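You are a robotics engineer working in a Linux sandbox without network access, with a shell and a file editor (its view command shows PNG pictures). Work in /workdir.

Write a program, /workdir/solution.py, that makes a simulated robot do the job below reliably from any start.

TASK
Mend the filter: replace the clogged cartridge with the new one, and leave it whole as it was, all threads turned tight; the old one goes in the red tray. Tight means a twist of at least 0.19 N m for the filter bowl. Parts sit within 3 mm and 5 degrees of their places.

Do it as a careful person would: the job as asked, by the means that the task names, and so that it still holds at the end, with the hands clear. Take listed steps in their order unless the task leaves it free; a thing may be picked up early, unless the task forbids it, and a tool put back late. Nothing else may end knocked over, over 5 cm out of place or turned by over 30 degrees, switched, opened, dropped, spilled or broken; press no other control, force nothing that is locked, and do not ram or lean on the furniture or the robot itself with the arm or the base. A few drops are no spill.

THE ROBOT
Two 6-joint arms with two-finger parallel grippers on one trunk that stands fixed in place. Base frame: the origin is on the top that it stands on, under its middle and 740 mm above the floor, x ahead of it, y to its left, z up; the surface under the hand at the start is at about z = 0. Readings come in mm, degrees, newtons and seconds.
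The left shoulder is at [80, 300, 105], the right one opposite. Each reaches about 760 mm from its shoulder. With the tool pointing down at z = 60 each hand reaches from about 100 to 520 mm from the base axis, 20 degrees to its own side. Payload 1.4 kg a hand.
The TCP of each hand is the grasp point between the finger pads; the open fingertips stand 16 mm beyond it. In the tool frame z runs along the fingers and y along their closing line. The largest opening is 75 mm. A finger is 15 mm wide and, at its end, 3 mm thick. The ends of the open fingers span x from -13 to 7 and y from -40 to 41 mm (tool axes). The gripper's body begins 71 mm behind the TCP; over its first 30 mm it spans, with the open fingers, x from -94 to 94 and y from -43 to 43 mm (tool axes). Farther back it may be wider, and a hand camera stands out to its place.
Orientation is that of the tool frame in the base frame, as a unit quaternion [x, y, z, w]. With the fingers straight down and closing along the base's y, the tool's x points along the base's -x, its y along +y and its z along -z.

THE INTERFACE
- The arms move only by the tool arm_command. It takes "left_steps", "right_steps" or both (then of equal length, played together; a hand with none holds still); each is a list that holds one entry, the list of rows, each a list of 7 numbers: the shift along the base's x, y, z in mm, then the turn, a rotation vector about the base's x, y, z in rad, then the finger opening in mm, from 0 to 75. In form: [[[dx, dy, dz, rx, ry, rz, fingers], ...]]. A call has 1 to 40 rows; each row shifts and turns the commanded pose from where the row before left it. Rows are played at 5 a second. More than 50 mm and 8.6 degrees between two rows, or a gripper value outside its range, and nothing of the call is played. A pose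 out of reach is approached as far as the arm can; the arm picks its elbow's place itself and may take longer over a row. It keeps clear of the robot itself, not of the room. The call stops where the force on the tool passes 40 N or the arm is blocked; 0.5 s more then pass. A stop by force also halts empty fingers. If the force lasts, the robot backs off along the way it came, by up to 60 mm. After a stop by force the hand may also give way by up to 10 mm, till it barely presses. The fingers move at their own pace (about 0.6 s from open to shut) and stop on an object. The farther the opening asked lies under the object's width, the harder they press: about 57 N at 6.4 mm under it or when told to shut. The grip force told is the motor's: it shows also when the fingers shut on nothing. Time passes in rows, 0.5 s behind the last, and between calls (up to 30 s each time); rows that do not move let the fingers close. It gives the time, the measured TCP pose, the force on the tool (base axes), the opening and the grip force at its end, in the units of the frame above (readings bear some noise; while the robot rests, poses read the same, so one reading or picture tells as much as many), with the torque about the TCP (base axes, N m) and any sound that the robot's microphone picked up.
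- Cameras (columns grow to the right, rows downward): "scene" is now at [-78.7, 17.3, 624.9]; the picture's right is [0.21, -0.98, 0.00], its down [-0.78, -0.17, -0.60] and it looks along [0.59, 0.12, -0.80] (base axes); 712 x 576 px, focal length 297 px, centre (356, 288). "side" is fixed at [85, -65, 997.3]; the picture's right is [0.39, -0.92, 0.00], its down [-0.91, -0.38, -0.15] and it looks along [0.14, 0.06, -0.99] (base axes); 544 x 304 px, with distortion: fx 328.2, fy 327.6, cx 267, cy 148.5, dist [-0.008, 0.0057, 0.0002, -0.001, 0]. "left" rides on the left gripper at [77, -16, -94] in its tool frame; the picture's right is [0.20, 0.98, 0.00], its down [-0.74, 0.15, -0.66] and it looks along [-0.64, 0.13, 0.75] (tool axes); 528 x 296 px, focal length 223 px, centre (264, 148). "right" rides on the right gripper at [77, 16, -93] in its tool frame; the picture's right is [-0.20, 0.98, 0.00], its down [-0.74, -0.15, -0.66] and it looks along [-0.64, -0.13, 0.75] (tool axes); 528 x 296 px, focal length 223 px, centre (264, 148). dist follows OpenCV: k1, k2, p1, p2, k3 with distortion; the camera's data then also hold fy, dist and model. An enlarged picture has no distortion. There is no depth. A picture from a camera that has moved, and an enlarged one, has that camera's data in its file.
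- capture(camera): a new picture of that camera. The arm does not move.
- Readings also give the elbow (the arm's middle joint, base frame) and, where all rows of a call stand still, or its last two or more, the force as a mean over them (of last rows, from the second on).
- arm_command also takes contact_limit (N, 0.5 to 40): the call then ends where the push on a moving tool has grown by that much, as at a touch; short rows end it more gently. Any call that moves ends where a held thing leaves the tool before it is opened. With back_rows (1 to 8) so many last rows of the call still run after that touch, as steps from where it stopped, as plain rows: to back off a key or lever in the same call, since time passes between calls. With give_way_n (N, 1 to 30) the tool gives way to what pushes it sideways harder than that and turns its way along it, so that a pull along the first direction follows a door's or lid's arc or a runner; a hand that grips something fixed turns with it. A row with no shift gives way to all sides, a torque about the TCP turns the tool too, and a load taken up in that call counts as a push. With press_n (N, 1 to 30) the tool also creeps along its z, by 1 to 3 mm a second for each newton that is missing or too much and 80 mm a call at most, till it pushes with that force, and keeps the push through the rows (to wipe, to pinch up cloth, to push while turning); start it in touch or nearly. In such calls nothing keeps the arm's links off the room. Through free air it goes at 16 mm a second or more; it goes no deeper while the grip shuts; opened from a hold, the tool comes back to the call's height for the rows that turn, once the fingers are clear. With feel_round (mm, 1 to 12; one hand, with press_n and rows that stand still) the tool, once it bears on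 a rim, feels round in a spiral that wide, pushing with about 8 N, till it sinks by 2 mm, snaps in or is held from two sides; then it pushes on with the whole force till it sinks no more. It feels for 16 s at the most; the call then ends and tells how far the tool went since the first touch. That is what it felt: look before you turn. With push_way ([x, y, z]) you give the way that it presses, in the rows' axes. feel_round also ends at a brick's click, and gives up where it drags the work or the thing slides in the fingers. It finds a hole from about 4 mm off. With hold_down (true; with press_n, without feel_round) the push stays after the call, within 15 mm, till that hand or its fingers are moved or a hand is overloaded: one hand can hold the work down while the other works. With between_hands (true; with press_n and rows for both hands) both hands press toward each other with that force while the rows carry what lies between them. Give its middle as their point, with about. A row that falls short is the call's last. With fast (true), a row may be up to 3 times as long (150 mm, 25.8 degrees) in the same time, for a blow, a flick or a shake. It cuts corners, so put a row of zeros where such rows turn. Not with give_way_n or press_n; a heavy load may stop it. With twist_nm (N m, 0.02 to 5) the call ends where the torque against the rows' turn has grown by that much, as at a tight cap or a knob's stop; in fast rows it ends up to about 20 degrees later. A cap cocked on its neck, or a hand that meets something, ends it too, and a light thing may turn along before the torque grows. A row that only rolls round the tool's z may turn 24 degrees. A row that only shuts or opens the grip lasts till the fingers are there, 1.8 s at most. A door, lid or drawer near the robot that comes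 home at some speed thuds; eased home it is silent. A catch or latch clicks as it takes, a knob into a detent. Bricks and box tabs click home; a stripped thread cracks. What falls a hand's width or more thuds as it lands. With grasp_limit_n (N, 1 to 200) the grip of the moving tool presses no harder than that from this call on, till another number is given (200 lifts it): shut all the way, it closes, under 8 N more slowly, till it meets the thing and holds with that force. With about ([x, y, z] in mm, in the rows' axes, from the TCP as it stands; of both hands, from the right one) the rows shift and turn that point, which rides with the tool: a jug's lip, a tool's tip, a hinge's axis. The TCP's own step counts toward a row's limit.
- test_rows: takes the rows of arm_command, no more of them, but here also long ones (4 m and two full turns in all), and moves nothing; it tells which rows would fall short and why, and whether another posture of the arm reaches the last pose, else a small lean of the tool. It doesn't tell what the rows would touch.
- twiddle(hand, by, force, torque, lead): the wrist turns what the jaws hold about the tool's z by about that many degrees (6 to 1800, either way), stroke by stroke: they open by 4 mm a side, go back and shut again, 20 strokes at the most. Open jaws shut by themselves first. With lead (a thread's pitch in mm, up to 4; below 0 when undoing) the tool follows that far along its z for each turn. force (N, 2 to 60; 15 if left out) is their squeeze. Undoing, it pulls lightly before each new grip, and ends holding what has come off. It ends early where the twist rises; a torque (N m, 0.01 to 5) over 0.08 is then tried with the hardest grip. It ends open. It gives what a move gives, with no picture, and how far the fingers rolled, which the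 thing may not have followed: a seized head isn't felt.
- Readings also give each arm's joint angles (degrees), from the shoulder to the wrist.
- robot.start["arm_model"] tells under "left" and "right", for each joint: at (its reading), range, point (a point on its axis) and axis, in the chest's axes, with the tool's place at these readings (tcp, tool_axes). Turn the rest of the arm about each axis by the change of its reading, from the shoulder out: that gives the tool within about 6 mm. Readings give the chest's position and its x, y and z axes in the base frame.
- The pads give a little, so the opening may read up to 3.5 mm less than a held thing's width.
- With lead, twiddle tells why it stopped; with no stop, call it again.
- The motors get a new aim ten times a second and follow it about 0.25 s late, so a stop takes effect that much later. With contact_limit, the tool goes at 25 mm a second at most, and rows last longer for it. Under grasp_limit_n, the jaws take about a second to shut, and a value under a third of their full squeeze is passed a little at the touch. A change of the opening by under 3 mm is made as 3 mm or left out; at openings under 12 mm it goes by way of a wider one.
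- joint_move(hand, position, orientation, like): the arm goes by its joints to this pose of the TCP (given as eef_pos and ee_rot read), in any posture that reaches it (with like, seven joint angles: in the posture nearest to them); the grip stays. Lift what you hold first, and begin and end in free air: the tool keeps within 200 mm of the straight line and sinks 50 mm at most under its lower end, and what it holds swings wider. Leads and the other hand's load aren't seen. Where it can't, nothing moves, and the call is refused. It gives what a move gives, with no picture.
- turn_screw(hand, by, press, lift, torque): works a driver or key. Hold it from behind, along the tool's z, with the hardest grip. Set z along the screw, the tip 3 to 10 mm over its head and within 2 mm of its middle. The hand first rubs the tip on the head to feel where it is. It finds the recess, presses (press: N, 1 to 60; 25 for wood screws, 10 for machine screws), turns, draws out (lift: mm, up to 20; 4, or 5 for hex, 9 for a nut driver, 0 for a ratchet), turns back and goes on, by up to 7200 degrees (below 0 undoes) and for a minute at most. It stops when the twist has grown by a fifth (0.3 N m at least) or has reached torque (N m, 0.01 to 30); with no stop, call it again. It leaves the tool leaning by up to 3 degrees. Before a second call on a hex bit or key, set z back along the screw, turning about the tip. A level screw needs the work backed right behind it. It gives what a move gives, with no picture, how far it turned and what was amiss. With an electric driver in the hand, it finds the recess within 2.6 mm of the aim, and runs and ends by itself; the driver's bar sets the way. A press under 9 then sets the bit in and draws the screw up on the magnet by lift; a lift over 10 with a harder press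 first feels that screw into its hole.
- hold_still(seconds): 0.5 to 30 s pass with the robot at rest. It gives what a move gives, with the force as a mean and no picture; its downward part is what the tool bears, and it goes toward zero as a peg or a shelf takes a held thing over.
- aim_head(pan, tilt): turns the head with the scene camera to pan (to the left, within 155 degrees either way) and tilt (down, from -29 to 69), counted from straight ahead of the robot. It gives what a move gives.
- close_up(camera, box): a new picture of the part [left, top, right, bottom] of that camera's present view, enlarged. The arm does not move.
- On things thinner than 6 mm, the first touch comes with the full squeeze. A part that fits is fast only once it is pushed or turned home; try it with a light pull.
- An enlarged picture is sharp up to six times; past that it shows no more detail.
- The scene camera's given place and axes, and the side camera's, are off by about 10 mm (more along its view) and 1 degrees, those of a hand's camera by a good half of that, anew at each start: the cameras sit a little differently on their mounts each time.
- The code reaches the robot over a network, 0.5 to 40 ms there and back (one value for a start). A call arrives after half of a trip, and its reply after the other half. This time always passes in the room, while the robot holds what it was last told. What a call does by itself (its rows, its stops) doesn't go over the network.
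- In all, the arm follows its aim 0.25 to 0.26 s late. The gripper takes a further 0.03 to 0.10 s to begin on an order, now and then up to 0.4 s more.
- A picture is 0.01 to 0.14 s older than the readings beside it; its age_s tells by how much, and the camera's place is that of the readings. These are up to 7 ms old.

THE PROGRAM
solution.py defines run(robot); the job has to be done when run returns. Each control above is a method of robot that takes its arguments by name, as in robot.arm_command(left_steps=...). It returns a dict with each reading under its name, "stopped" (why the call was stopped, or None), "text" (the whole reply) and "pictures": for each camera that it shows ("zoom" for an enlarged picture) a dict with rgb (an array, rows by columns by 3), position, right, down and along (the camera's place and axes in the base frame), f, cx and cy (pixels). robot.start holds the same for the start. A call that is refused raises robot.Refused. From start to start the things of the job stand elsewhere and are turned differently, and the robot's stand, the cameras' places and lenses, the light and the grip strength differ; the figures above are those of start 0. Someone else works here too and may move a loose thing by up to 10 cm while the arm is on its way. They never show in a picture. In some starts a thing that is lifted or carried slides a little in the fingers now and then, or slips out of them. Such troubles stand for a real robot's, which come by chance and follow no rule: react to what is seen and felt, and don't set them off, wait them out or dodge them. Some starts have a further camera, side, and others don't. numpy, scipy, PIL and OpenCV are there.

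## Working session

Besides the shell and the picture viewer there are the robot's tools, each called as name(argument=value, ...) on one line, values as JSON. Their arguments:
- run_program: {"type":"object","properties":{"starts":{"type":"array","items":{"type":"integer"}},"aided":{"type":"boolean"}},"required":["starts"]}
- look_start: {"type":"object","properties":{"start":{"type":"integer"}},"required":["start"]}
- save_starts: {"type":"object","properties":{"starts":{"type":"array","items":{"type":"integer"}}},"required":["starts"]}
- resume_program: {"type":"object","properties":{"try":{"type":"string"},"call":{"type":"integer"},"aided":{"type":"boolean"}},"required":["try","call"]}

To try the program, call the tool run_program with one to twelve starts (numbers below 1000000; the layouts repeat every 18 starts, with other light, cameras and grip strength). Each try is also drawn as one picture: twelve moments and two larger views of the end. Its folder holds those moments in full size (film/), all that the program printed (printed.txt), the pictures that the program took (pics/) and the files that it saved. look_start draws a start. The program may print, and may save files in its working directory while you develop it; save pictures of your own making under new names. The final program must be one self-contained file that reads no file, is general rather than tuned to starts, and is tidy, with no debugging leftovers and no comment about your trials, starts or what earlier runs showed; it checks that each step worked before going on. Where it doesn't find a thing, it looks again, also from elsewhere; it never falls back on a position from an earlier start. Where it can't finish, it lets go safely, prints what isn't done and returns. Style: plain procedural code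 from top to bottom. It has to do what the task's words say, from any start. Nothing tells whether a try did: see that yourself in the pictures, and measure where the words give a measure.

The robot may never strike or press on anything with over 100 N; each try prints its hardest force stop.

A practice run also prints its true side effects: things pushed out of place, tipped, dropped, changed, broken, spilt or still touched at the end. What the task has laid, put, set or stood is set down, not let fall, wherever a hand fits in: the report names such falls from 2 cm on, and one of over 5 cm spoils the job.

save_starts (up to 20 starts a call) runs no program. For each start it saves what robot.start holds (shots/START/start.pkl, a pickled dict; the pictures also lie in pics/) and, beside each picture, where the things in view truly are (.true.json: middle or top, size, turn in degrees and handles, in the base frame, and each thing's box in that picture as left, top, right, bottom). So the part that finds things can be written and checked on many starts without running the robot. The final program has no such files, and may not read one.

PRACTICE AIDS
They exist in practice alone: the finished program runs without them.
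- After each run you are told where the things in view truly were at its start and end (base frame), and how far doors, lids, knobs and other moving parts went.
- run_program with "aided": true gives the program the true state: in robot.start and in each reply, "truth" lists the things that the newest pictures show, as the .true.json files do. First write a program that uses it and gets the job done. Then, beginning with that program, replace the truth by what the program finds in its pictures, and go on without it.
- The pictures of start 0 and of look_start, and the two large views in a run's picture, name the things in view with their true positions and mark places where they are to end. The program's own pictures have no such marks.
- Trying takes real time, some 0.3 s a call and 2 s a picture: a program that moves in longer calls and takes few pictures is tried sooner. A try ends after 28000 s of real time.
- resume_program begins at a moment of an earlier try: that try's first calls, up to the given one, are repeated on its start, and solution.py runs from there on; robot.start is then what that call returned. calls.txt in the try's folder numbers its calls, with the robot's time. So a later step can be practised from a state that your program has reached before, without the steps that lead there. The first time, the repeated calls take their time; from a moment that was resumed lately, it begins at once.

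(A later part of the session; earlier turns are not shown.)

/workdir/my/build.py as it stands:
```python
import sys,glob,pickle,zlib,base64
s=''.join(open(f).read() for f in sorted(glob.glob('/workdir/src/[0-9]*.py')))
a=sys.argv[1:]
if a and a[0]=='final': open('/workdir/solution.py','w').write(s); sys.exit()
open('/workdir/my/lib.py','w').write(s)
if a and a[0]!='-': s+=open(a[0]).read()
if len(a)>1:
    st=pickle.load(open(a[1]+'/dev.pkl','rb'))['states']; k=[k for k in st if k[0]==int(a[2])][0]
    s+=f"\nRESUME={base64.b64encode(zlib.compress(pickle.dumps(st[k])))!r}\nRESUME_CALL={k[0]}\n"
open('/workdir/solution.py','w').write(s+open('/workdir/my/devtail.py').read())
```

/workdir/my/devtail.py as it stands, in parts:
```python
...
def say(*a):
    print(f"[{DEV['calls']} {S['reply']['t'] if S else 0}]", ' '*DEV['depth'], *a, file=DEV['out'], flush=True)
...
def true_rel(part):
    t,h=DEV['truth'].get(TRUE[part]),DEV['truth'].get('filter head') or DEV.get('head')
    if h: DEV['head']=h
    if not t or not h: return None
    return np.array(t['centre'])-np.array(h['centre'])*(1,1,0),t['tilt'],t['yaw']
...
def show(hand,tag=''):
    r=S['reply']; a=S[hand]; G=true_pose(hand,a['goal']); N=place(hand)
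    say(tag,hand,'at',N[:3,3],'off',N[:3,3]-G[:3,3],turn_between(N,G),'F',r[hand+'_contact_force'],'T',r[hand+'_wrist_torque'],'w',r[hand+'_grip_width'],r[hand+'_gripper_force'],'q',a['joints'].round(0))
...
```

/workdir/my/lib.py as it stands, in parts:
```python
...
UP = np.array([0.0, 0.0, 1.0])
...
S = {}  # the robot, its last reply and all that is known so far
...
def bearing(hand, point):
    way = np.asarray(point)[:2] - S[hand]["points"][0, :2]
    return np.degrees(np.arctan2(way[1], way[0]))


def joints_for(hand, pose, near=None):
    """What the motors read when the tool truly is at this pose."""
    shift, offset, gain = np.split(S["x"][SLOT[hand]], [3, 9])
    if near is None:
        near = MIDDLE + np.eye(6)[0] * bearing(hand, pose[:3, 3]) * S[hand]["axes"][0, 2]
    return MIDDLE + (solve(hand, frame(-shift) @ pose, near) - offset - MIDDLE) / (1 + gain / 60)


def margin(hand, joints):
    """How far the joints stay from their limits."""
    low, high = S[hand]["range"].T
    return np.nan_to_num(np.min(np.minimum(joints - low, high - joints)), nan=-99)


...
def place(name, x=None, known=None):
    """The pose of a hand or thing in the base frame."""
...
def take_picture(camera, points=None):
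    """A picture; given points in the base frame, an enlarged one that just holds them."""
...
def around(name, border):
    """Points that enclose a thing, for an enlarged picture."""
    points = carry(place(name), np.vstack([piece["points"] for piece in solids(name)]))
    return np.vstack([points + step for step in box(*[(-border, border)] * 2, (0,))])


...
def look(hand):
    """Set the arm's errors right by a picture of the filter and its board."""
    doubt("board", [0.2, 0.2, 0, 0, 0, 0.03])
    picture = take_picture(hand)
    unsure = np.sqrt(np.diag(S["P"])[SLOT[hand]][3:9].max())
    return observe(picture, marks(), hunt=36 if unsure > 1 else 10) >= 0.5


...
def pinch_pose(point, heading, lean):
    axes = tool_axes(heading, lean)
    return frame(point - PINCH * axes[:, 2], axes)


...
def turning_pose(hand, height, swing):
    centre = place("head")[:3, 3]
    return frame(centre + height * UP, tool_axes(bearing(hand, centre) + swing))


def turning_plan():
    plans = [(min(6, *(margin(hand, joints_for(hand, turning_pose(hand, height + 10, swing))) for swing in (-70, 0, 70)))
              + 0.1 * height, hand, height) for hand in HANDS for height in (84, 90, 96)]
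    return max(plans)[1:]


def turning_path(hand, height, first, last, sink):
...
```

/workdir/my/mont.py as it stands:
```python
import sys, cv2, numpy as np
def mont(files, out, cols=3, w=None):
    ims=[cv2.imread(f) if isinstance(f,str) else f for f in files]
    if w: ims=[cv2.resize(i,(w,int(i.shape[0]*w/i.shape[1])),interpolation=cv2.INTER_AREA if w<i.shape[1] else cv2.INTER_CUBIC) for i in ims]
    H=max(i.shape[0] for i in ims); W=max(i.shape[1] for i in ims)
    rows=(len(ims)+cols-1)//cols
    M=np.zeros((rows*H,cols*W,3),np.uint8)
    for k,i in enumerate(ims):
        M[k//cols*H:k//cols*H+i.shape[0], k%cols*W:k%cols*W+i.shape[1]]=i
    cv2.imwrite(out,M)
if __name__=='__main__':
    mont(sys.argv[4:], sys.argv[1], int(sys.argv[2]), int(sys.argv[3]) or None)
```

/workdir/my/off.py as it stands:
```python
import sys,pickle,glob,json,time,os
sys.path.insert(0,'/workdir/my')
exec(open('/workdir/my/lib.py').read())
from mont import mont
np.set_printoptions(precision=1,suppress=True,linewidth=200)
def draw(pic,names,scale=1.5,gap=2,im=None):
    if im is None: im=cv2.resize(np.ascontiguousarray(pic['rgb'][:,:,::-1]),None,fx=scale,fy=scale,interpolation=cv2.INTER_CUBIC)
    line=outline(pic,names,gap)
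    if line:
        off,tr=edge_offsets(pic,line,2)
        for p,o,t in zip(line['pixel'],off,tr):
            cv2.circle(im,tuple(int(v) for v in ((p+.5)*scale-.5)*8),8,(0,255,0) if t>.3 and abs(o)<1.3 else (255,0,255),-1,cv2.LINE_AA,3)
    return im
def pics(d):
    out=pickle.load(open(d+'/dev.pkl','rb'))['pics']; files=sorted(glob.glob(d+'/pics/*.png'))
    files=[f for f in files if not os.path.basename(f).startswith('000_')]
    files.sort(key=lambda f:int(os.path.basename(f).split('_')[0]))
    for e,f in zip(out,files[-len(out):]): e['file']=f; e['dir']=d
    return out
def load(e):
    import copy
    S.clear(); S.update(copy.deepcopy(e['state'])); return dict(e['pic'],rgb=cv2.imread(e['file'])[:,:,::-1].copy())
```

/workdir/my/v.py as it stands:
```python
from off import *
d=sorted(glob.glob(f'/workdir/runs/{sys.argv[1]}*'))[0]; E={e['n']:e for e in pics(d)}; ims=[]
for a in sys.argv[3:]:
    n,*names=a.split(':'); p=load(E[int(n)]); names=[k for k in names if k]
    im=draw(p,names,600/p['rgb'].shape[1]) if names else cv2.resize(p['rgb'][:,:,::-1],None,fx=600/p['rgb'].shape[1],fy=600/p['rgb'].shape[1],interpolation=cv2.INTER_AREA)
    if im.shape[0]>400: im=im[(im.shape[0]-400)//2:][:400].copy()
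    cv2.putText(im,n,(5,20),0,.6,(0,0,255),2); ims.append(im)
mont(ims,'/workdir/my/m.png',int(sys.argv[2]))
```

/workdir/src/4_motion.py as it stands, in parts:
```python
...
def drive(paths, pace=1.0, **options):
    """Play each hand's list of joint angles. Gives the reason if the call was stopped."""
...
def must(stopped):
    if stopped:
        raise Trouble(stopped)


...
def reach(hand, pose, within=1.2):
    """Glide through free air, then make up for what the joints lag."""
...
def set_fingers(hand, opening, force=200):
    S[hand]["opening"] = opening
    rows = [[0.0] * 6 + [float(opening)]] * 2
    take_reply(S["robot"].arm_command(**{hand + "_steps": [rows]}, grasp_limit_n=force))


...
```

View /workdir/start0/pics/000_scene.png

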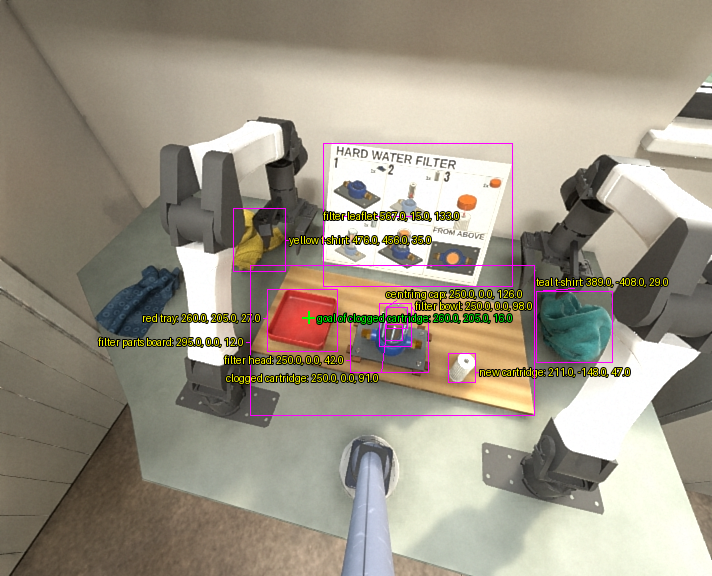

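```bash
cd /workdir && cat > my/e2.py <<'EOF'
def run(robot): pass
def peek(*parts):
    take_picture('scene',around('head',10)); say('TRUTH',[(p,true_rel(p)) for p in parts])
def resumed():
    hand,height=turning_plan(); say(hand,height)
    c=place('head')[:3,3]
    for lean in range(0,20):
        if margin(hand,joints_for(hand,pinch_pose(c+134*UP,bearing(hand,c),lean)))>2: break
    reach(hand,pinch_pose(c+134*UP,bearing(hand,c),lean),2)
    reach(hand,turning_pose(hand,height+5,0)); look(hand)
    at=0
    for k in range(10):
        h=height+max(0,5-1.17*k)
        must(drive({hand:turning_path(hand,h,at,70,0)},2))
        reach(hand,turning_pose(hand,h,70))
        set_fingers(hand,0,25); at=70
        if k<6:
            st=drive({hand:turning_path(hand,h,at,-70,1.2)+S[hand]['lead']},1.2,twist_nm=.2); at=-70; show(hand,f'turned {st}')
            peek('bowl')
        else:
            for a in range(60,-71,-10):
                must(drive({hand:turning_path(hand,h,at,a,0)+S[hand]['lead']})); at=a; show(hand,a)
                if abs(S['reply'][hand+'_wrist_torque'][2])>.12: peek('bowl')
                if abs(S['reply'][hand+'_wrist_torque'][2])>.42: set_fingers(hand,0,200)
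                if abs(S['reply'][hand+'_wrist_torque'][2])>1.6: return
        set_fingers(hand,75)
EOF
python3 my/build.py my/e2.py runs/015_start1 325
```

```text
(no output)
```

resume_program(try="015_start1", call=325, aided=true)

```text
start 1: the program ran to its end; ended at 515 s after 39 calls; force stops 0; side effects: none; picture: runs/016_start1/film.png
truly, at the start (base frame, mm): new cartridge middle [303.0, -250.0, 47.0], turned -54.0 degrees; centring cap middle [300.0, 0.0, 126.0], turned -90.0 degrees; filter bowl middle [300.0, 0.0, 98.0], turned -90.0 degrees; clogged cartridge middle [300.0, 0.0, 91.0], turned -90.0 degrees; scrap tray top [310.0, 205.0, 16.0], turned -90.0 degrees; teal t-shirt middle [439.0, -408.0, 29.0], its own corners (two of the hem, then the upper outer ends) [[493.0, -392.0, 1.0], [481.0, -455.0, 1.0], [447.0, -508.0, 2.0], [394.0, -392.0, 1.0]], the middle of its top edge [444.0, -462.0, 27.0], 21% lying open; red tray middle [310.0, 205.0, 27.0], turned -90.0 degrees; yellow t-shirt middle [526.0, 456.0, 35.0], its own corners (two of the hem, then the upper outer ends) [[622.0, 470.0, 2.0], [535.0, 490.0, 2.0], [450.0, 523.0, 1.0], [565.0, 369.0, 1.0]], the middle of its top edge [440.0, 406.0, 9.0], 22% lying open; filter parts board middle [345.0, 0.0, 12.0], turned -90.0 degrees; filter head middle [300.0, 0.0, 42.0], turned -90.0 degrees; filter leaflet middle [620.0, 16.0, 133.0], turned -87.0 degrees
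truly, at the end (base frame, mm): new cartridge middle [300.0, 0.0, 91.0], turned -11.0 degrees; centring cap middle [301.0, 0.0, 126.0], turned -84.0 degrees; filter bowl middle [300.0, 0.0, 102.0], turned -125.0 degrees; clogged cartridge middle [307.0, 204.0, 51.0], turned 160.0 degrees; scrap tray top [310.0, 205.0, 16.0], turned -90.0 degrees; filter head middle [300.0, 0.0, 42.0], turned -90.0 degrees; filter parts board middle [345.0, 0.0, 12.0], turned -90.0 degrees; red tray middle [310.0, 205.0, 27.0], turned -90.0 degrees; filter leaflet middle [620.0, 16.0, 133.0], turned -87.0 degrees; yellow t-shirt middle [526.0, 456.0, 35.0], its own corners (two of the hem, then the upper outer ends) [[622.0, 470.0, 2.0], [535.0, 490.0, 2.0], [450.0, 523.0, 1.0], [565.0, 369.0, 1.0]], the middle of its top edge [440.0, 406.0, 9.0], 22% lying open; teal t-shirt middle [439.0, -408.0, 29.0], its own corners (two of the hem, then the upper outer ends) [[493.0, -392.0, 1.0], [481.0, -455.0, 1.0], [447.0, -508.0, 2.0], [394.0, -392.0, 1.0]], the middle of its top edge [444.0, -462.0, 27.0], 21% lying open
in f
    r=getattr(s.r,n)(**k); DEV['calls']+=1
           ~~~~~~~~~~~~^^
Refused: row 1 steps farther than a row can; nothing moved
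```

```bash
cd /workdir && cut -c1-230 runs/016_start1/log.txt | grep -v "^  File\|^    " | head -60
```

```text
[325 458.6]  right 84
[327 460.9]  reach(2) right at [306.3  -2.1 143.6] off [ 0.9 -0.2  0.6] [-0.2 -0.1  0.1] F [-0.3, -0.9, -0.9] T [0.04, -0.01, 0.02] w 75.0 0.1 q [49. 31. 59. 85. 88.  0.]
[329 462.9]  reach(2) right at [306.5  -1.1  90.1] off [ 0.4 -0.1  1. ] [0.  0.1 0.1] F [-1.2, 0.5, 0.2] T [0.01, -0.02, 0.02] w 75.0 0.0 q [49. 38. 62. 83. 88.  0.]
[330 462.9]  observe 330 right ['head', 'board', 'cap'] share 0.88 [0.1 0.6 0.3] [ 0.2 -0.2  0. ] cap: est [  0.5  -0.1 125.5] tilt 0.3 ERR [ 0.5 -0.1 -0.5] true tilt 0
[334 467.1]  reach(3) right at [307.   -1.1  88.4] off [ 0.9 -0.3 -0.6] [-0.   0.2  0.5] F [-0.5, -0.2, 0.0] T [0.02, 0.0, 0.02] w 75.0 0.1 q [ 55.  31.  74.  79.  88. -64.]
[335 468.8]  set_fingers(1) right at [305.9  -1.7  89.9] off [-0.2 -0.9  0.8] [-0.1  0.3  0.4] F [0.0, 0.1, -0.1] T [-0.03, -0.03, 0.04] w 54.8 22.5 q [ 55.  31.  74.  79.  88. -64.]
[336 473.4]  turned None right at [305.2   0.   88. ] off [-0.9  0.9  0.2] [-1.1  0.1  1.8] F [3.1, 2.0, 0.8] T [0.08, 0.05, 0.03] w 54.8 22.8 q [44. 32. 72. 80. 89. 63.]
[337 473.4]  TRUTH [('bowl', (array([  0.,   0., 105.]), 0, -71.0))]
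[338 474.5]  set_fingers(1) right at [307.1   1.6  87. ] off [ 1.   2.4 -0.9] [-1.  -0.5  1.3] F [0.7, 0.3, 0.4] T [0.01, 0.05, -0.01] w 74.8 0.0 q [44. 32. 72. 80. 89. 64.]
[340 478.2]  reach(1) right at [307.1  -0.6  87.4] off [ 1.   0.2 -0.5] [-0.1  0.3  0.5] F [-2.4, -2.2, -0.5] T [0.01, 0.01, 0.02] w 74.8 0.1 q [ 55.  31.  74.  79.  88. -64.]
[341 479.9]  set_fingers(1) right at [305.9  -1.9  87.9] off [-0.2 -1.1 -0. ] [-0.1  0.1  0.5] F [1.2, 1.8, 0.0] T [-0.25, 0.26, -0.03] w 54.6 23.7 q [ 55.  31.  74.  79.  88. -64.]
[342 485.5]  turned None right at [303.8   0.9  86.2] off [-2.3  1.8 -0.5] [-0.5  0.5  1.5] F [0.5, 0.8, 0.8] T [0.4, 0.08, 0.09] w 54.6 24.4 q [44. 32. 73. 79. 88. 63.]
[343 485.5]  TRUTH [('bowl', (array([  0.,   0., 104.]), 0, 150.0))]
[344 486.7]  set_fingers(1) right at [305.3   0.   85.6] off [-0.8  0.9 -1.1] [-1.  -0.1  1.2] F [-0.5, -0.8, -0.3] T [0.02, -0.01, 0.03] w 74.6 0.1 q [44. 32. 73. 79. 89. 64.]
[349 492.6]  reach(4) right at [306.3  -0.7  86.9] off [0.1 0.2 0.2] [-0.1 -0.2  0.7] F [1.0, 1.4, -0.1] T [0.02, -0.01, 0.01] w 74.6 0.0 q [ 55.  31.  74.  78.  88. -64.]
[350 494.5]  set_fingers(1) right at [305.9  -1.2  88.3] off [-0.2 -0.4  1.5] [-0.1  0.1  0.5] F [0.4, -1.0, -0.3] T [0.03, -0.04, -0.02] w 55.0 24.4 q [ 55.  31.  74.  79.  88. -64.]
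[351 499.3]  turned None right at [305.1   0.5  86.2] off [-1.   1.4  0.7] [-0.7 -0.2  1.5] F [0.9, -0.8, 1.4] T [0.55, -0.08, 0.03] w 55.0 24.0 q [44. 32. 73. 79. 89. 64.]
[352 499.3]  TRUTH [('bowl', (array([  0.,   0., 103.]), 0, 13.0))]
[353 500.4]  set_fingers(1) right at [305.4   0.8  86.1] off [-0.7  1.7  0.6] [-0.7 -0.2  1.1] F [0.0, 0.1, -0.3] T [0.0, -0.01, 0.07] w 74.8 0.0 q [44. 32. 73. 79. 89. 64.]
[359 507.1]  reach(5) right at [306.1  -0.6  86.7] off [-0.   0.3  1.2] [ 0.  -0.1  0.8] F [-0.3, -0.5, -0.4] T [-0.02, 0.0, 0.0] w 74.8 0.1 q [ 55.  31.  75.  78.  88. -64.]
[360 509.0]  set_fingers(1) right at [305.9  -1.   86.5] off [-0.2 -0.2  1. ] [-0.1  0.1  0.4] F [-1.1, -1.5, -0.6] T [0.1, -0.11, 0.02] w 55.0 24.1 q [ 55.  31.  74.  78.  88. -64.]
[361 513.4]  turned None right at [305.2   0.5  84.6] off [-0.9  1.3  0.2] [-0.8  0.1  1.8] F [0.4, 0.6, 1.8] T [0.39, -0.01, 0.05] w 55.2 23.8 q [44. 32. 73. 79. 89. 63.]
[362 513.4]  TRUTH [('bowl', (array([  0.,   0., 102.]), 0, -125.0))]
[363 514.5]  set_fingers(1) right at [306.7   2.1  83.9] off [ 0.6  3.  -0.5] [-0.6 -0.2  1.2] F [1.3, 0.6, 0.1] T [0.01, 0.03, 0.02] w 75.0 0.1 q [44. 32. 73. 79. 89. 64.]
[363 514.5]  Traceback (most recent call last):
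Refused: row 1 steps farther than a row can; nothing moved

[363 514.5]  real 86.25916361808777 cpu 0.884153312
```

```bash
cd /workdir && sed -i 's/turning_path(hand,h,at,70,0)},2))/turning_path(hand,h,at,70,0)},1.25))/' my/e2.py && python3 my/build.py my/e2.py runs/015_start1 325
```

```text
(no output)
```

resume_program(try="015_start1", call=325, aided=true)

```text
start 1: the program ran to its end; ended at 618 s after 129 calls; force stops 0; side effects: filter bowl is still touched; picture: runs/017_start1/film.png
truly, at the start (base frame, mm): new cartridge middle [303.0, -250.0, 47.0], turned -54.0 degrees; centring cap middle [300.0, 0.0, 126.0], turned -90.0 degrees; filter bowl middle [300.0, 0.0, 98.0], turned -90.0 degrees; clogged cartridge middle [300.0, 0.0, 91.0], turned -90.0 degrees; scrap tray top [310.0, 205.0, 16.0], turned -90.0 degrees; teal t-shirt middle [439.0, -408.0, 29.0], its own corners (two of the hem, then the upper outer ends) [[493.0, -392.0, 1.0], [481.0, -455.0, 1.0], [447.0, -508.0, 2.0], [394.0, -392.0, 1.0]], the middle of its top edge [444.0, -462.0, 27.0], 21% lying open; red tray middle [310.0, 205.0, 27.0], turned -90.0 degrees; yellow t-shirt middle [526.0, 456.0, 35.0], its own corners (two of the hem, then the upper outer ends) [[622.0, 470.0, 2.0], [535.0, 490.0, 2.0], [450.0, 523.0, 1.0], [565.0, 369.0, 1.0]], the middle of its top edge [440.0, 406.0, 9.0], 22% lying open; filter parts board middle [345.0, 0.0, 12.0], turned -90.0 degrees; filter head middle [300.0, 0.0, 42.0], turned -90.0 degrees; filter leaflet middle [620.0, 16.0, 133.0], turned -87.0 degrees
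truly, at the end (base frame, mm): new cartridge middle [299.0, -1.0, 91.0], turned -11.0 degrees; centring cap middle [300.0, 0.0, 126.0], turned -85.0 degrees; filter bowl middle [300.0, 0.0, 98.0], turned 67.0 degrees; clogged cartridge middle [306.0, 204.0, 51.0], turned 160.0 degrees; scrap tray top [310.0, 205.0, 16.0], turned -90.0 degrees; filter head middle [300.0, 0.0, 42.0], turned -90.0 degrees; filter parts board middle [345.0, 0.0, 12.0], turned -90.0 degrees; red tray middle [310.0, 205.0, 27.0], turned -90.0 degrees; filter leaflet middle [620.0, 16.0, 133.0], turned -87.0 degrees; yellow t-shirt middle [526.0, 456.0, 35.0], its own corners (two of the hem, then the upper outer ends) [[622.0, 470.0, 2.0], [535.0, 490.0, 2.0], [450.0, 523.0, 1.0], [565.0, 369.0, 1.0]], the middle of its top edge [440.0, 406.0, 9.0], 22% lying open
)+S[hand]['lead']})); at=a; show(hand,a)
    ~~~~^^^^^^^^^^^^^^^^^^^^^^^^^^^^^^^^^^^^^^^^^^^^^^^^^^^^^^^^^^^
  File "solution.py", line 516, in must
    raise Trouble(stopped)
<run_path>.Trouble: stopped in row 2 (right hand): the held thing left the tool; the commanded pose is now the measured one
```

```bash
cd /workdir && cut -c1-200 runs/017_start1/log.txt | grep -v "^  File\|^    " | sed 's/right at//; s/q \[.*//' | grep -E "turned|TRUTH|STOP|TEXT" | head -20; echo; cut -c1-200 runs/017_start1/log.txt | sed 's/right at//; s/q \[.*//' | tail -n 62 | grep -v "^  File\|^    "
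```

```text
[336 473.9]  turned None  [304.4   0.9  85.6] off [-1.7  1.8 -2.3] [-1.1  0.3  1.6] F [-1.9, -4.2, -0.3] T [0.56, -0.16, 0.06] w 54.8 23.0 
[337 473.9]  TRUTH [('bowl', (array([  0.,   0., 105.]), 0, -72.0))]
[346 489.4]  turned None  [305.8  -0.1  85.9] off [-0.3  0.8 -0.8] [-0.6  0.5  2. ] F [-2.4, -5.8, 0.0] T [0.79, -0.24, 0.08] w 54.6 23.9 
[347 489.4]  TRUTH [('bowl', (array([  1.,   0., 105.]), 0, 151.0))]
[356 505.2]  turned None  [305.4   0.4  86.4] off [-0.7  1.2  0.8] [-1.1 -0.3  1.9] F [-0.9, -2.5, 0.4] T [0.62, -0.13, 0.02] w 55.0 24.4 
[357 505.2]  TRUTH [('bowl', (array([  1.,   0., 103.]), 0, 13.0))]
[366 520.5]  turned None  [304.5   0.6  84.6] off [-1.6  1.5  0.2] [-0.8 -0.3  2. ] F [-1.0, -2.0, -0.6] T [0.7, -0.13, 0.05] w 55.0 23.4 
[367 520.5]  TRUTH [('bowl', (array([  0.,   0., 102.]), 0, -125.0))]
[372 533.6]  turned None  [305.1   0.7  83.5] off [-1.   1.6  0.3] [-0.7 -0.3  1.6] F [2.2, 1.7, 2.1] T [-0.1, 0.12, 0.08] w 55.2 24.1 
[373 533.6]  TRUTH [('bowl', (array([  0.,   0., 101.]), 0, 96.0))]
[382 549.1]  turned None  [305.    0.7  80.7] off [-1.1  1.5 -2.1] [-0.9  0.6  1.8] F [0.4, -0.1, -0.5] T [0.72, -0.23, 0.06] w 55.4 24.3 
[383 549.1]  TRUTH [('bowl', (array([  0.,   0., 100.]), 0, -43.0))]
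[400 568.5]  TRUTH [('bowl', (array([ 0.,  0., 99.]), 0, -162.0))]
[416 587.4]  TRUTH [('bowl', (array([ 0.,  0., 98.]), 0, 89.0))]
[418 588.4]  TRUTH [('bowl', (array([ 0.,  0., 98.]), 0, 80.0))]
[420 589.4]  TRUTH [('bowl', (array([ 0.,  0., 98.]), 0, 71.0))]
[422 590.3]  TRUTH [('bowl', (array([ 0.,  0., 98.]), 0, 67.0))]
[425 592.2]  TRUTH [('bowl', (array([ 0.,  0., 98.]), 0, 67.0))]
[428 594.2]  TRUTH [('bowl', (array([ 0.,  0., 98.]), 0, 67.0))]
[438 606.3]  TRUTH [('bowl', (array([ 0.,  0., 98.]), 0, 67.0))]

[401 569.4]  -60  [304.8   0.1  81.2] off [-1.3  1.  -2.9] [-1.2  0.6  1.4] F [1.4, 0.8, 1.5] T [0.33, 0.01, 0.04] w 55.0 23.9 
[402 570.4]  -70  [304.3   1.   81. ] off [-1.9  1.9 -3. ] [-1.4  0.4  1.9] F [1.8, 0.5, 0.0] T [0.3, -0.04, 0.09] w 55.0 24.5 
[403 571.5]  set_fingers(1)  [306.7   1.2  80.5] off [ 0.6  2.1 -3.5] [-1.3  0.1  0.8] F [0.8, 0.4, -0.1] T [-0.01, 0.0, 0.04] w 75.0 0.0 
[405 576.6]  reach(1)  [306.9  -0.4  84. ] off [ 0.8  0.5 -0.1] [0.1 0.4 0.3] F [-2.0, -1.0, -0.8] T [-0.01, -0.01, 0.01] w 75.0 0.0 
[406 578.6]  set_fingers(1)  [306.   -1.6  83.6] off [-0.2 -0.7 -0.5] [-0.2  0.6  0.3] F [0.3, 0.1, 0.4] T [0.07, -0.08, 0.03] w 54.6 23.5 
[407 579.5]  60  [305.9  -1.8  83.6] off [-0.3 -1.  -0.4] [-0.1  0.4  0.9] F [2.9, 2.6, 3.0] T [-0.12, 0.5, 0.06] w 54.6 23.7 
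[408 580.5]  50  [304.7  -1.3  82.8] off [-1.4 -0.4 -1.2] [-0.6  0.3  1.1] F [-2.4, -5.5, -0.3] T [0.22, 0.18, 0.09] w 54.6 23.5 
[409 581.5]  40  [304.8  -1.5  82.7] off [-1.3 -0.7 -1.4] [-0.6  0.4  1. ] F [-1.0, -4.1, -0.1] T [0.27, 0.13, 0.04] w 54.6 23.1 
[410 582.5]  30  [304.6  -1.4  82.4] off [-1.5 -0.5 -1.6] [-0.5  0.5  0.9] F [-1.9, -2.9, -1.7] T [0.13, 0.27, 0.07] w 54.6 23.4 
[411 583.4]  20  [304.7  -1.2  82.3] off [-1.5 -0.4 -1.7] [-0.8  0.6  1. ] F [-1.9, -3.7, -1.0] T [0.25, 0.01, 0.08] w 54.6 23.7 
[412 584.3]  10  [305.2  -1.6  82.5] off [-0.9 -0.7 -1.6] [-0.5  0.5  0.9] F [4.0, 2.5, 1.2] T [0.15, 0.24, 0.05] w 54.6 24.2 
[413 585.3]  0  [304.1  -0.8  82.3] off [-2.   0.  -1.7] [-0.6  0.7  1. ] F [-0.7, -0.8, -0.3] T [0.11, 0.28, 0.08] w 54.6 23.2 
[414 586.2]  -10  [304.6  -1.5  82.5] off [-1.5 -0.6 -1.5] [-0.8  0.8  1.2] F [2.5, 2.3, 1.3] T [0.14, 0.0, 0.01] w 54.6 23.8 
[415 587.4]  -20  [303.1  -0.1  81.8] off [-3.1  0.7 -2.2] [-0.9  0.8  1.5] F [-4.0, -4.2, -2.3] T [0.51, 0.09, 0.15] w 54.6 22.9 
[416 587.4]  TRUTH [('bowl', (array([ 0.,  0., 98.]), 0, 89.0))]
[417 588.4]  -30  [303.7  -0.1  81.6] off [-2.4  0.7 -2.4] [-0.6  1.   2.6] F [1.8, -0.6, 1.2] T [0.67, 0.2, 0.26] w 54.6 22.9 
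[418 588.4]  TRUTH [('bowl', (array([ 0.,  0., 98.]), 0, 80.0))]
[419 589.4]  -40  [304.1  -0.   81.6] off [-2.   0.8 -2.4] [-0.6  0.8  3. ] F [3.9, 2.6, 2.2] T [0.14, 0.24, 0.35] w 54.6 23.3 
[420 589.4]  TRUTH [('bowl', (array([ 0.,  0., 98.]), 0, 71.0))]
[421 590.3]  -50  [305.3   0.2  81.7] off [-0.8  1.  -2.3] [-0.8  0.1  5.4] F [5.0, 4.2, 1.4] T [-0.08, 0.13, 0.79] w 55.2 26.4 
[422 590.3]  TRUTH [('bowl', (array([ 0.,  0., 98.]), 0, 67.0))]
[423 591.3]  set_fingers(1)  [305.1   0.1  81.3] off [-1.   0.9 -2.7] [-0.8  0.1  5.3] F [1.2, 1.7, 1.2] T [-0.15, 0.13, 0.68] w 54.8 50.1 
[424 592.2]  -60  [304.4  -0.1  81.2] off [-1.7  0.8 -2.9] [-1.  -0.2  8.6] F [1.8, -1.4, -0.2] T [0.46, 0.17, 1.09] w 55.0 51.7 
[425 592.2]  TRUTH [('bowl', (array([ 0.,  0., 98.]), 0, 67.0))]
[426 593.2]  set_fingers(1)  [304.5  -0.1  81.1] off [-1.6  0.8 -3. ] [-1.  -0.2  8.6] F [1.5, -0.9, 0.8] T [0.4, 0.14, 1.1] w 55.0 51.6 
[427 594.2]  -70  [307.4  -0.5  81.3] off [ 1.3  0.3 -2.7] [-0.9 -0.5  7.7] F [1.2, -0.9, -0.4] T [0.25, 0.14, 1.22] w 54.3 47.5 
[428 594.2]  TRUTH [('bowl', (array([ 0.,  0., 98.]), 0, 67.0))]
[429 595.2]  set_fingers(1)  [307.4  -0.5  81.3] off [ 1.3  0.4 -2.8] [-0.9 -0.4  7.7] F [2.5, -0.8, 0.2] T [0.29, 0.14, 1.1] w 54.1 47.4 
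[430 596.3]  set_fingers(1)  [308.3   3.9  81.2] off [ 2.1  4.8 -2.9] [-1.  -0.5  1.2] F [0.8, -0.5, 0.5] T [0.0, -0.01, 0.03] w 75.0 0.1 
[435 603.6]  reach(4)  [306.   -1.3  83.2] off [-0.1 -0.5 -0.9] [-0.1  0.   0.3] F [0.0, -1.1, -0.4] T [0.0, -0.01, -0.01] w 75.0 0.1 
[436 605.4]  set_fingers(1)  [305.5  -1.   84. ] off [-0.6 -0.2 -0.1] [0.  0.1 0.3] F [0.0, -1.7, -0.4] T [0.13, -0.18, 0.02] w 54.8 23.7 
[437 606.3]  60  [305.    0.   83.8] off [-1.2  0.9 -0.3] [-0.2  0.4  4.7] F [0.1, -2.0, 0.1] T [-0.1, 0.18, 0.58] w 55.2 25.7 
[438 606.3]  TRUTH [('bowl', (array([ 0.,  0., 98.]), 0, 67.0))]
[439 607.3]  set_fingers(1)  [305.1   0.2  83.9] off [-1.1  1.1 -0.2] [-0.2  0.4  4.7] F [-1.1, -2.7, 0.0] T [0.25, -0.15, 0.65] w 55.0 50.8 
[440 608.2]  50  [304.3   3.6  83.7] off [-1.9  4.4 -0.3] [-0.1  0.1  5.8] F [-0.8, -0.6, 0.9] T [-0.16, 0.14, 0.56] w 54.6 48.7 
[441 608.2]  TRUTH [('bowl', (array([ 0.,  0., 98.]), 0, 67.0))]
[442 609.2]  set_fingers(1)  [304.6   3.8  83.8] off [-1.6  4.7 -0.2] [-0.1  0.   5.4] F [-0.8, 1.4, 0.1] T [-0.08, 0.12, 0.58] w 54.3 48.0 
[443 610.2]  40  [304.9   4.   83.6] off [-1.3  4.9 -0.5] [ 0.1 -0.   7.5] F [-1.1, -2.1, -0.5] T [0.03, 0.06, 1.04] w 54.1 47.2 
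[444 610.2]  TRUTH [('bowl', (array([ 0.,  0., 98.]), 0, 67.0))]
[445 611.2]  set_fingers(1)  [305.1   4.3  83.7] off [-1.   5.2 -0.4] [0.2 0.1 7.5] F [-0.6, -0.3, 1.0] T [-0.04, 0.08, 1.0] w 54.1 46.8 
[446 612.1]  30  [306.3   8.8  83.9] off [ 0.2  9.6 -0.2] [ 1.3 -0.6  5.5] F [-0.3, -0.6, -0.4] T [-0.12, 0.27, 0.55] w 53.0 40.7 
[447 612.1]  TRUTH [('bowl', (array([ 0.,  0., 98.]), 0, 67.0))]
[448 613.1]  set_fingers(1)  [306.6   9.2  84.1] off [ 0.5 10.1  0. ] [ 1.4 -0.6  5. ] F [-0.2, 0.9, -0.6] T [-0.06, 0.13, 0.63] w 52.8 51.7 
[449 614.5]  20  [310.8  14.8  84.1] off [ 4.6 15.6 -0. ] [ 3.3 -1.9  2.6] F [1.1, 3.3, 0.7] T [0.0, 0.24, 0.26] w 48.4 46.0 
[450 614.5]  TRUTH [('bowl', (array([ 0.,  0., 98.]), 0, 67.0))]
[451 615.5]  10  [311.2  15.5  83.9] off [ 5.  16.4 -0.2] [ 3.  -2.  10.3] F [1.0, 1.0, 0.0] T [-0.25, 0.26, 1.5] w 48.2 44.2 
[452 615.5]  TRUTH [('bowl', (array([ 0.,  0., 98.]), 0, 67.0))]
[453 616.5]  set_fingers(1)  [311.2  15.5  84. ] off [ 5.  16.4 -0. ] [ 3.1 -2.1 10.3] F [1.1, 1.9, 0.1] T [-0.37, 0.26, 1.35] w 48.2 43.8 
[454 616.5]  STOPPED stopped in row 2 (right hand): the held thing left the tool; the commanded pose is now the measured one
[454 616.5]  TEXT ['stopped in row 2 (right hand): the held thing left the tool; the commanded pose is now the measured one']
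[454 617.8]  Traceback (most recent call last):
<run_path>.Trouble: stopped in row 2 (right hand): the held thing left the tool; the commanded pose is now the measured one

[454 617.8]  real 325.83458638191223 cpu 1.810260858
```

```bash
cd /workdir/my && python3 -c "
from off import *
for r in ('013','014','015'):
    d=glob.glob('/workdir/runs/'+r+'*')[0]
    print(r,[(e['n'],e['pic']['camera'][0],e['stack'][-1][:12]) for e in pics(d) if e['n']>110])
e=pics('/workdir/runs/015_start1')
for x in e:
    t=x['truth'].get('clogged cartridge')
    if t and x['n'] in(218,325): print(t)
" && python3 v.py 015 3 218 223:new 231:new 234:new 257:cap 271:cap 298:bowl 308:bowl 324:bowl
```

```text
013 [(111, 's', 'peek'), (119, 'r', 'look'), (120, 'r', 'look_at'), (132, 'r', 'look_in_hand'), (134, 'r', 'look'), (135, 'r', 'look_in_hand'), (150, 'r', 'look'), (151, 'r', 'look_at'), (153, 's', 'run')]
014 [(154, 'r', 'look'), (155, 'r', 'look_at'), (163, 'r', 'look_in_hand'), (167, 'r', 'look_in_hand'), (168, 's', 'resumed'), (171, 'l', 'resumed'), (172, 'l', 'resumed'), (175, 'l', 'resumed'), (176, 'l', 'resumed'), (180, 'l', 'resumed'), (181, 's', 'resumed'), (184, 'l', 'resumed'), (193, 's', 'resumed'), (194, 'r', 'resumed')]
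015 [(196, 'r', 'look'), (197, 'r', 'look_in_hand'), (205, 'r', 'look_at'), (208, 'l', 'look'), (209, 'l', 'look_in_hand'), (217, 'l', 'look_at'), (219, 's', 'resumed'), (222, 'r', 'look'), (223, 'r', 'look_at'), (231, 'r', 'look_in_hand'), (233, 'r', 'look'), (234, 'r', 'look_in_hand'), (235, 's', 'peek'), (241, 'r', 'look_in_hand'), (242, 's', 'peek'), (244, 's', 'peek'), (247, 's', 'peek'), (251, 'r', 'look'), (252, 'r', 'look_at'), (253, 's', 'peek'), (256, 'r', 'look'), (257, 'r', 'look_at'), (268, 'r', 'look_in_hand'), (270, 'r', 'look'), (271, 'r', 'look_in_hand'), (272, 's', 'peek'), (278, 'r', 'look_in_hand'), (279, 's', 'peek'), (281, 's', 'peek'), (288, 's', 'peek'), (292, 'r', 'look'), (293, 'r', 'look_at'), (294, 's', 'peek'), (297, 'r', 'look'), (298, 'r', 'look_at'), (305, 'r', 'look_in_hand'), (307, 'r', 'look'), (308, 'r', 'look_in_hand'), (309, 's', 'peek'), (313, 'r', 'look_in_hand'), (314, 's', 'peek'), (316, 's', 'peek'), (319, 's', 'peek'), (323, 'r', 'look'), (324, 'r', 'look_at'), (325, 's', 'peek')]
{'name': 'clogged cartridge', 'centre': [307.0, 204.0, 51.0], 'size': [32.0, 32.0, 70.0], 'yaw': 160.0, 'tilt': 180, 'foot_top_z': [16.0, 86.0]}Traceback (most recent call last):
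  File "/workdir/my/v.py", line 4, in <module>
    n,*names=a.split(':'); p=load(E[int(n)]); names=[k for k in names if k]
                                  ~^^^^^^^^
KeyError: 218
```

```bash
cd /workdir/my && python3 v.py 015 3 219 223:new 231:new 234:new 257:cap 271:cap 298:bowl 308:bowl 217:old
```

```text
(no output)
```

View /workdir/my/m.png

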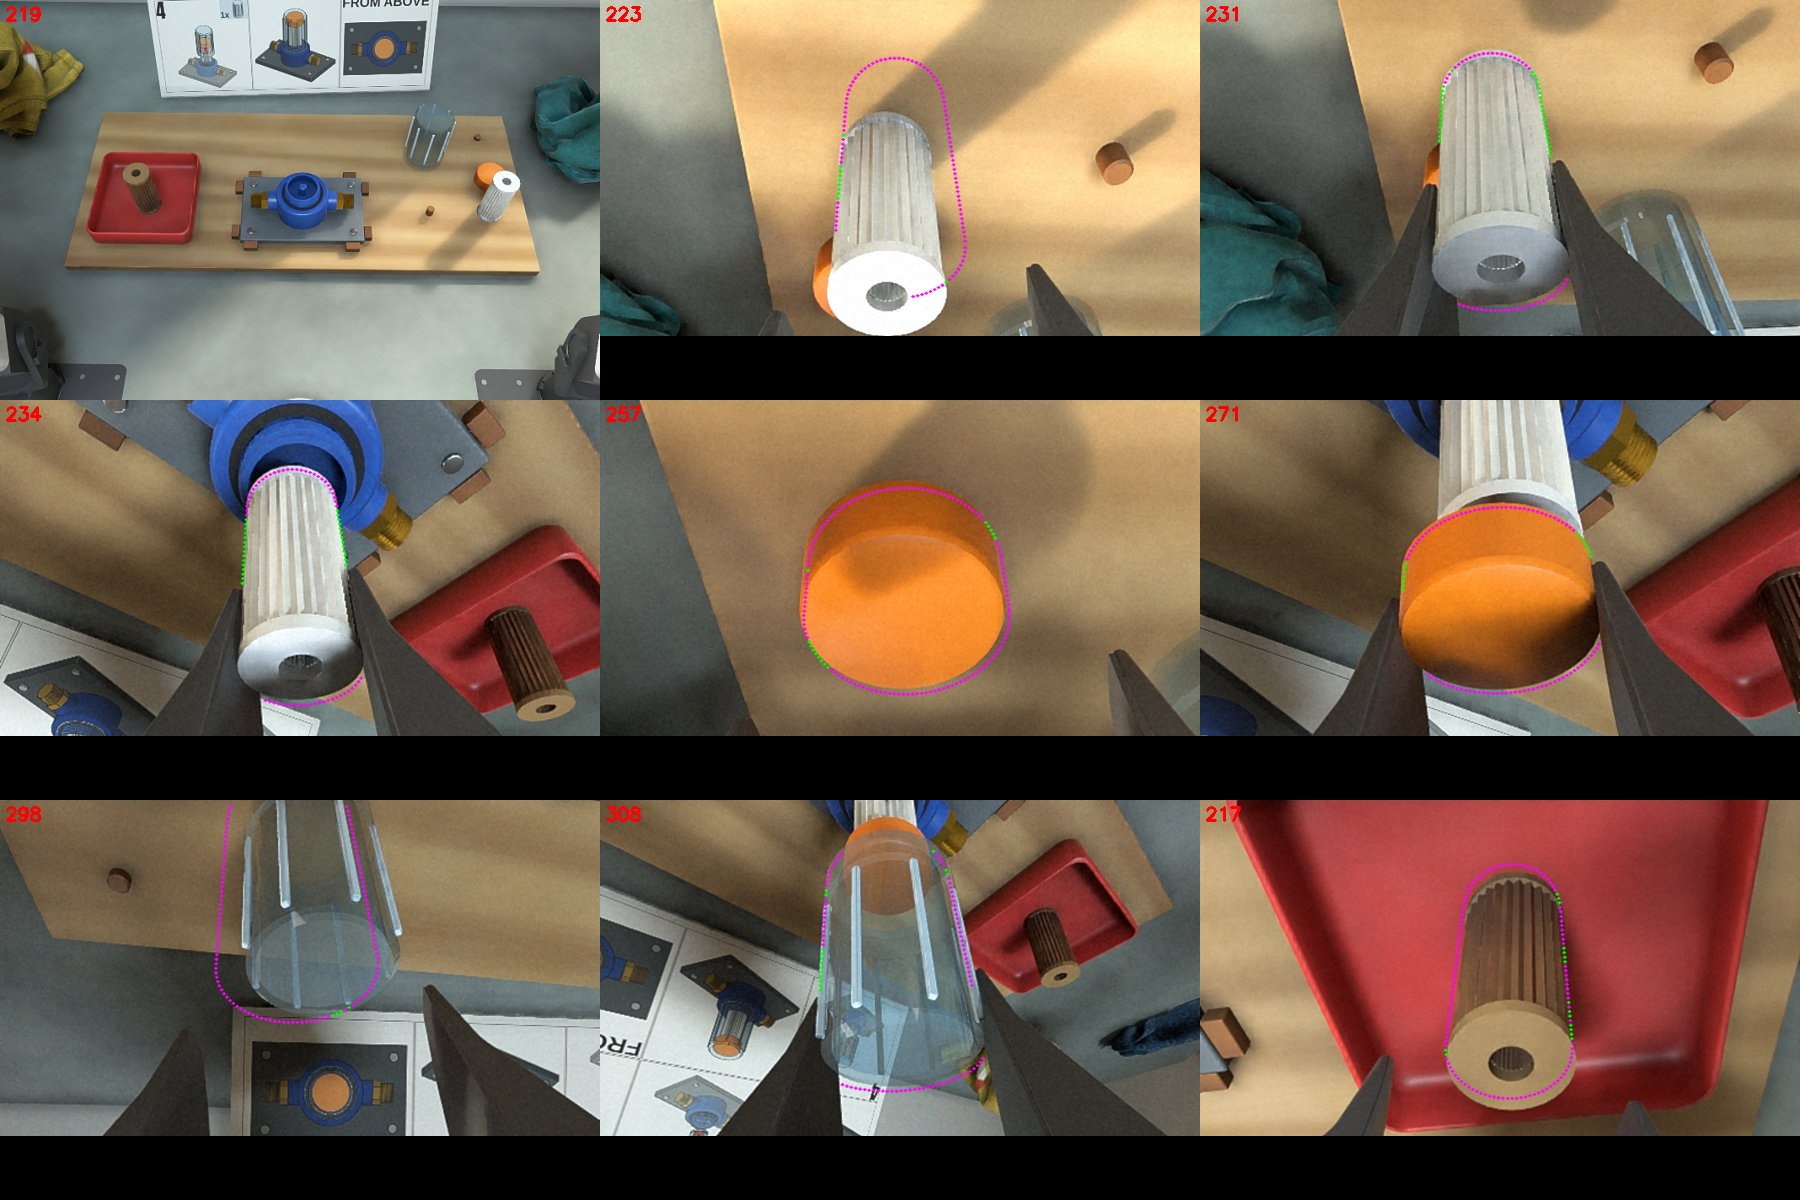

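```bash
cd /workdir/my && python3 v.py 013 3 120:bowl 135 151 && cp m.png m1.png && python3 v.py 015 3 305 313 314 324 319 288 && python3 mont.py m.png 1 0 m1.png m.png >/dev/null; python3 -c "
import cv2,numpy as np
a=cv2.imread('m.png'); print(a.shape); k=a.sum(axis=(1,2))>0; cv2.imwrite('m.png',a[k])"
```

```text
(1600, 1800, 3)
```

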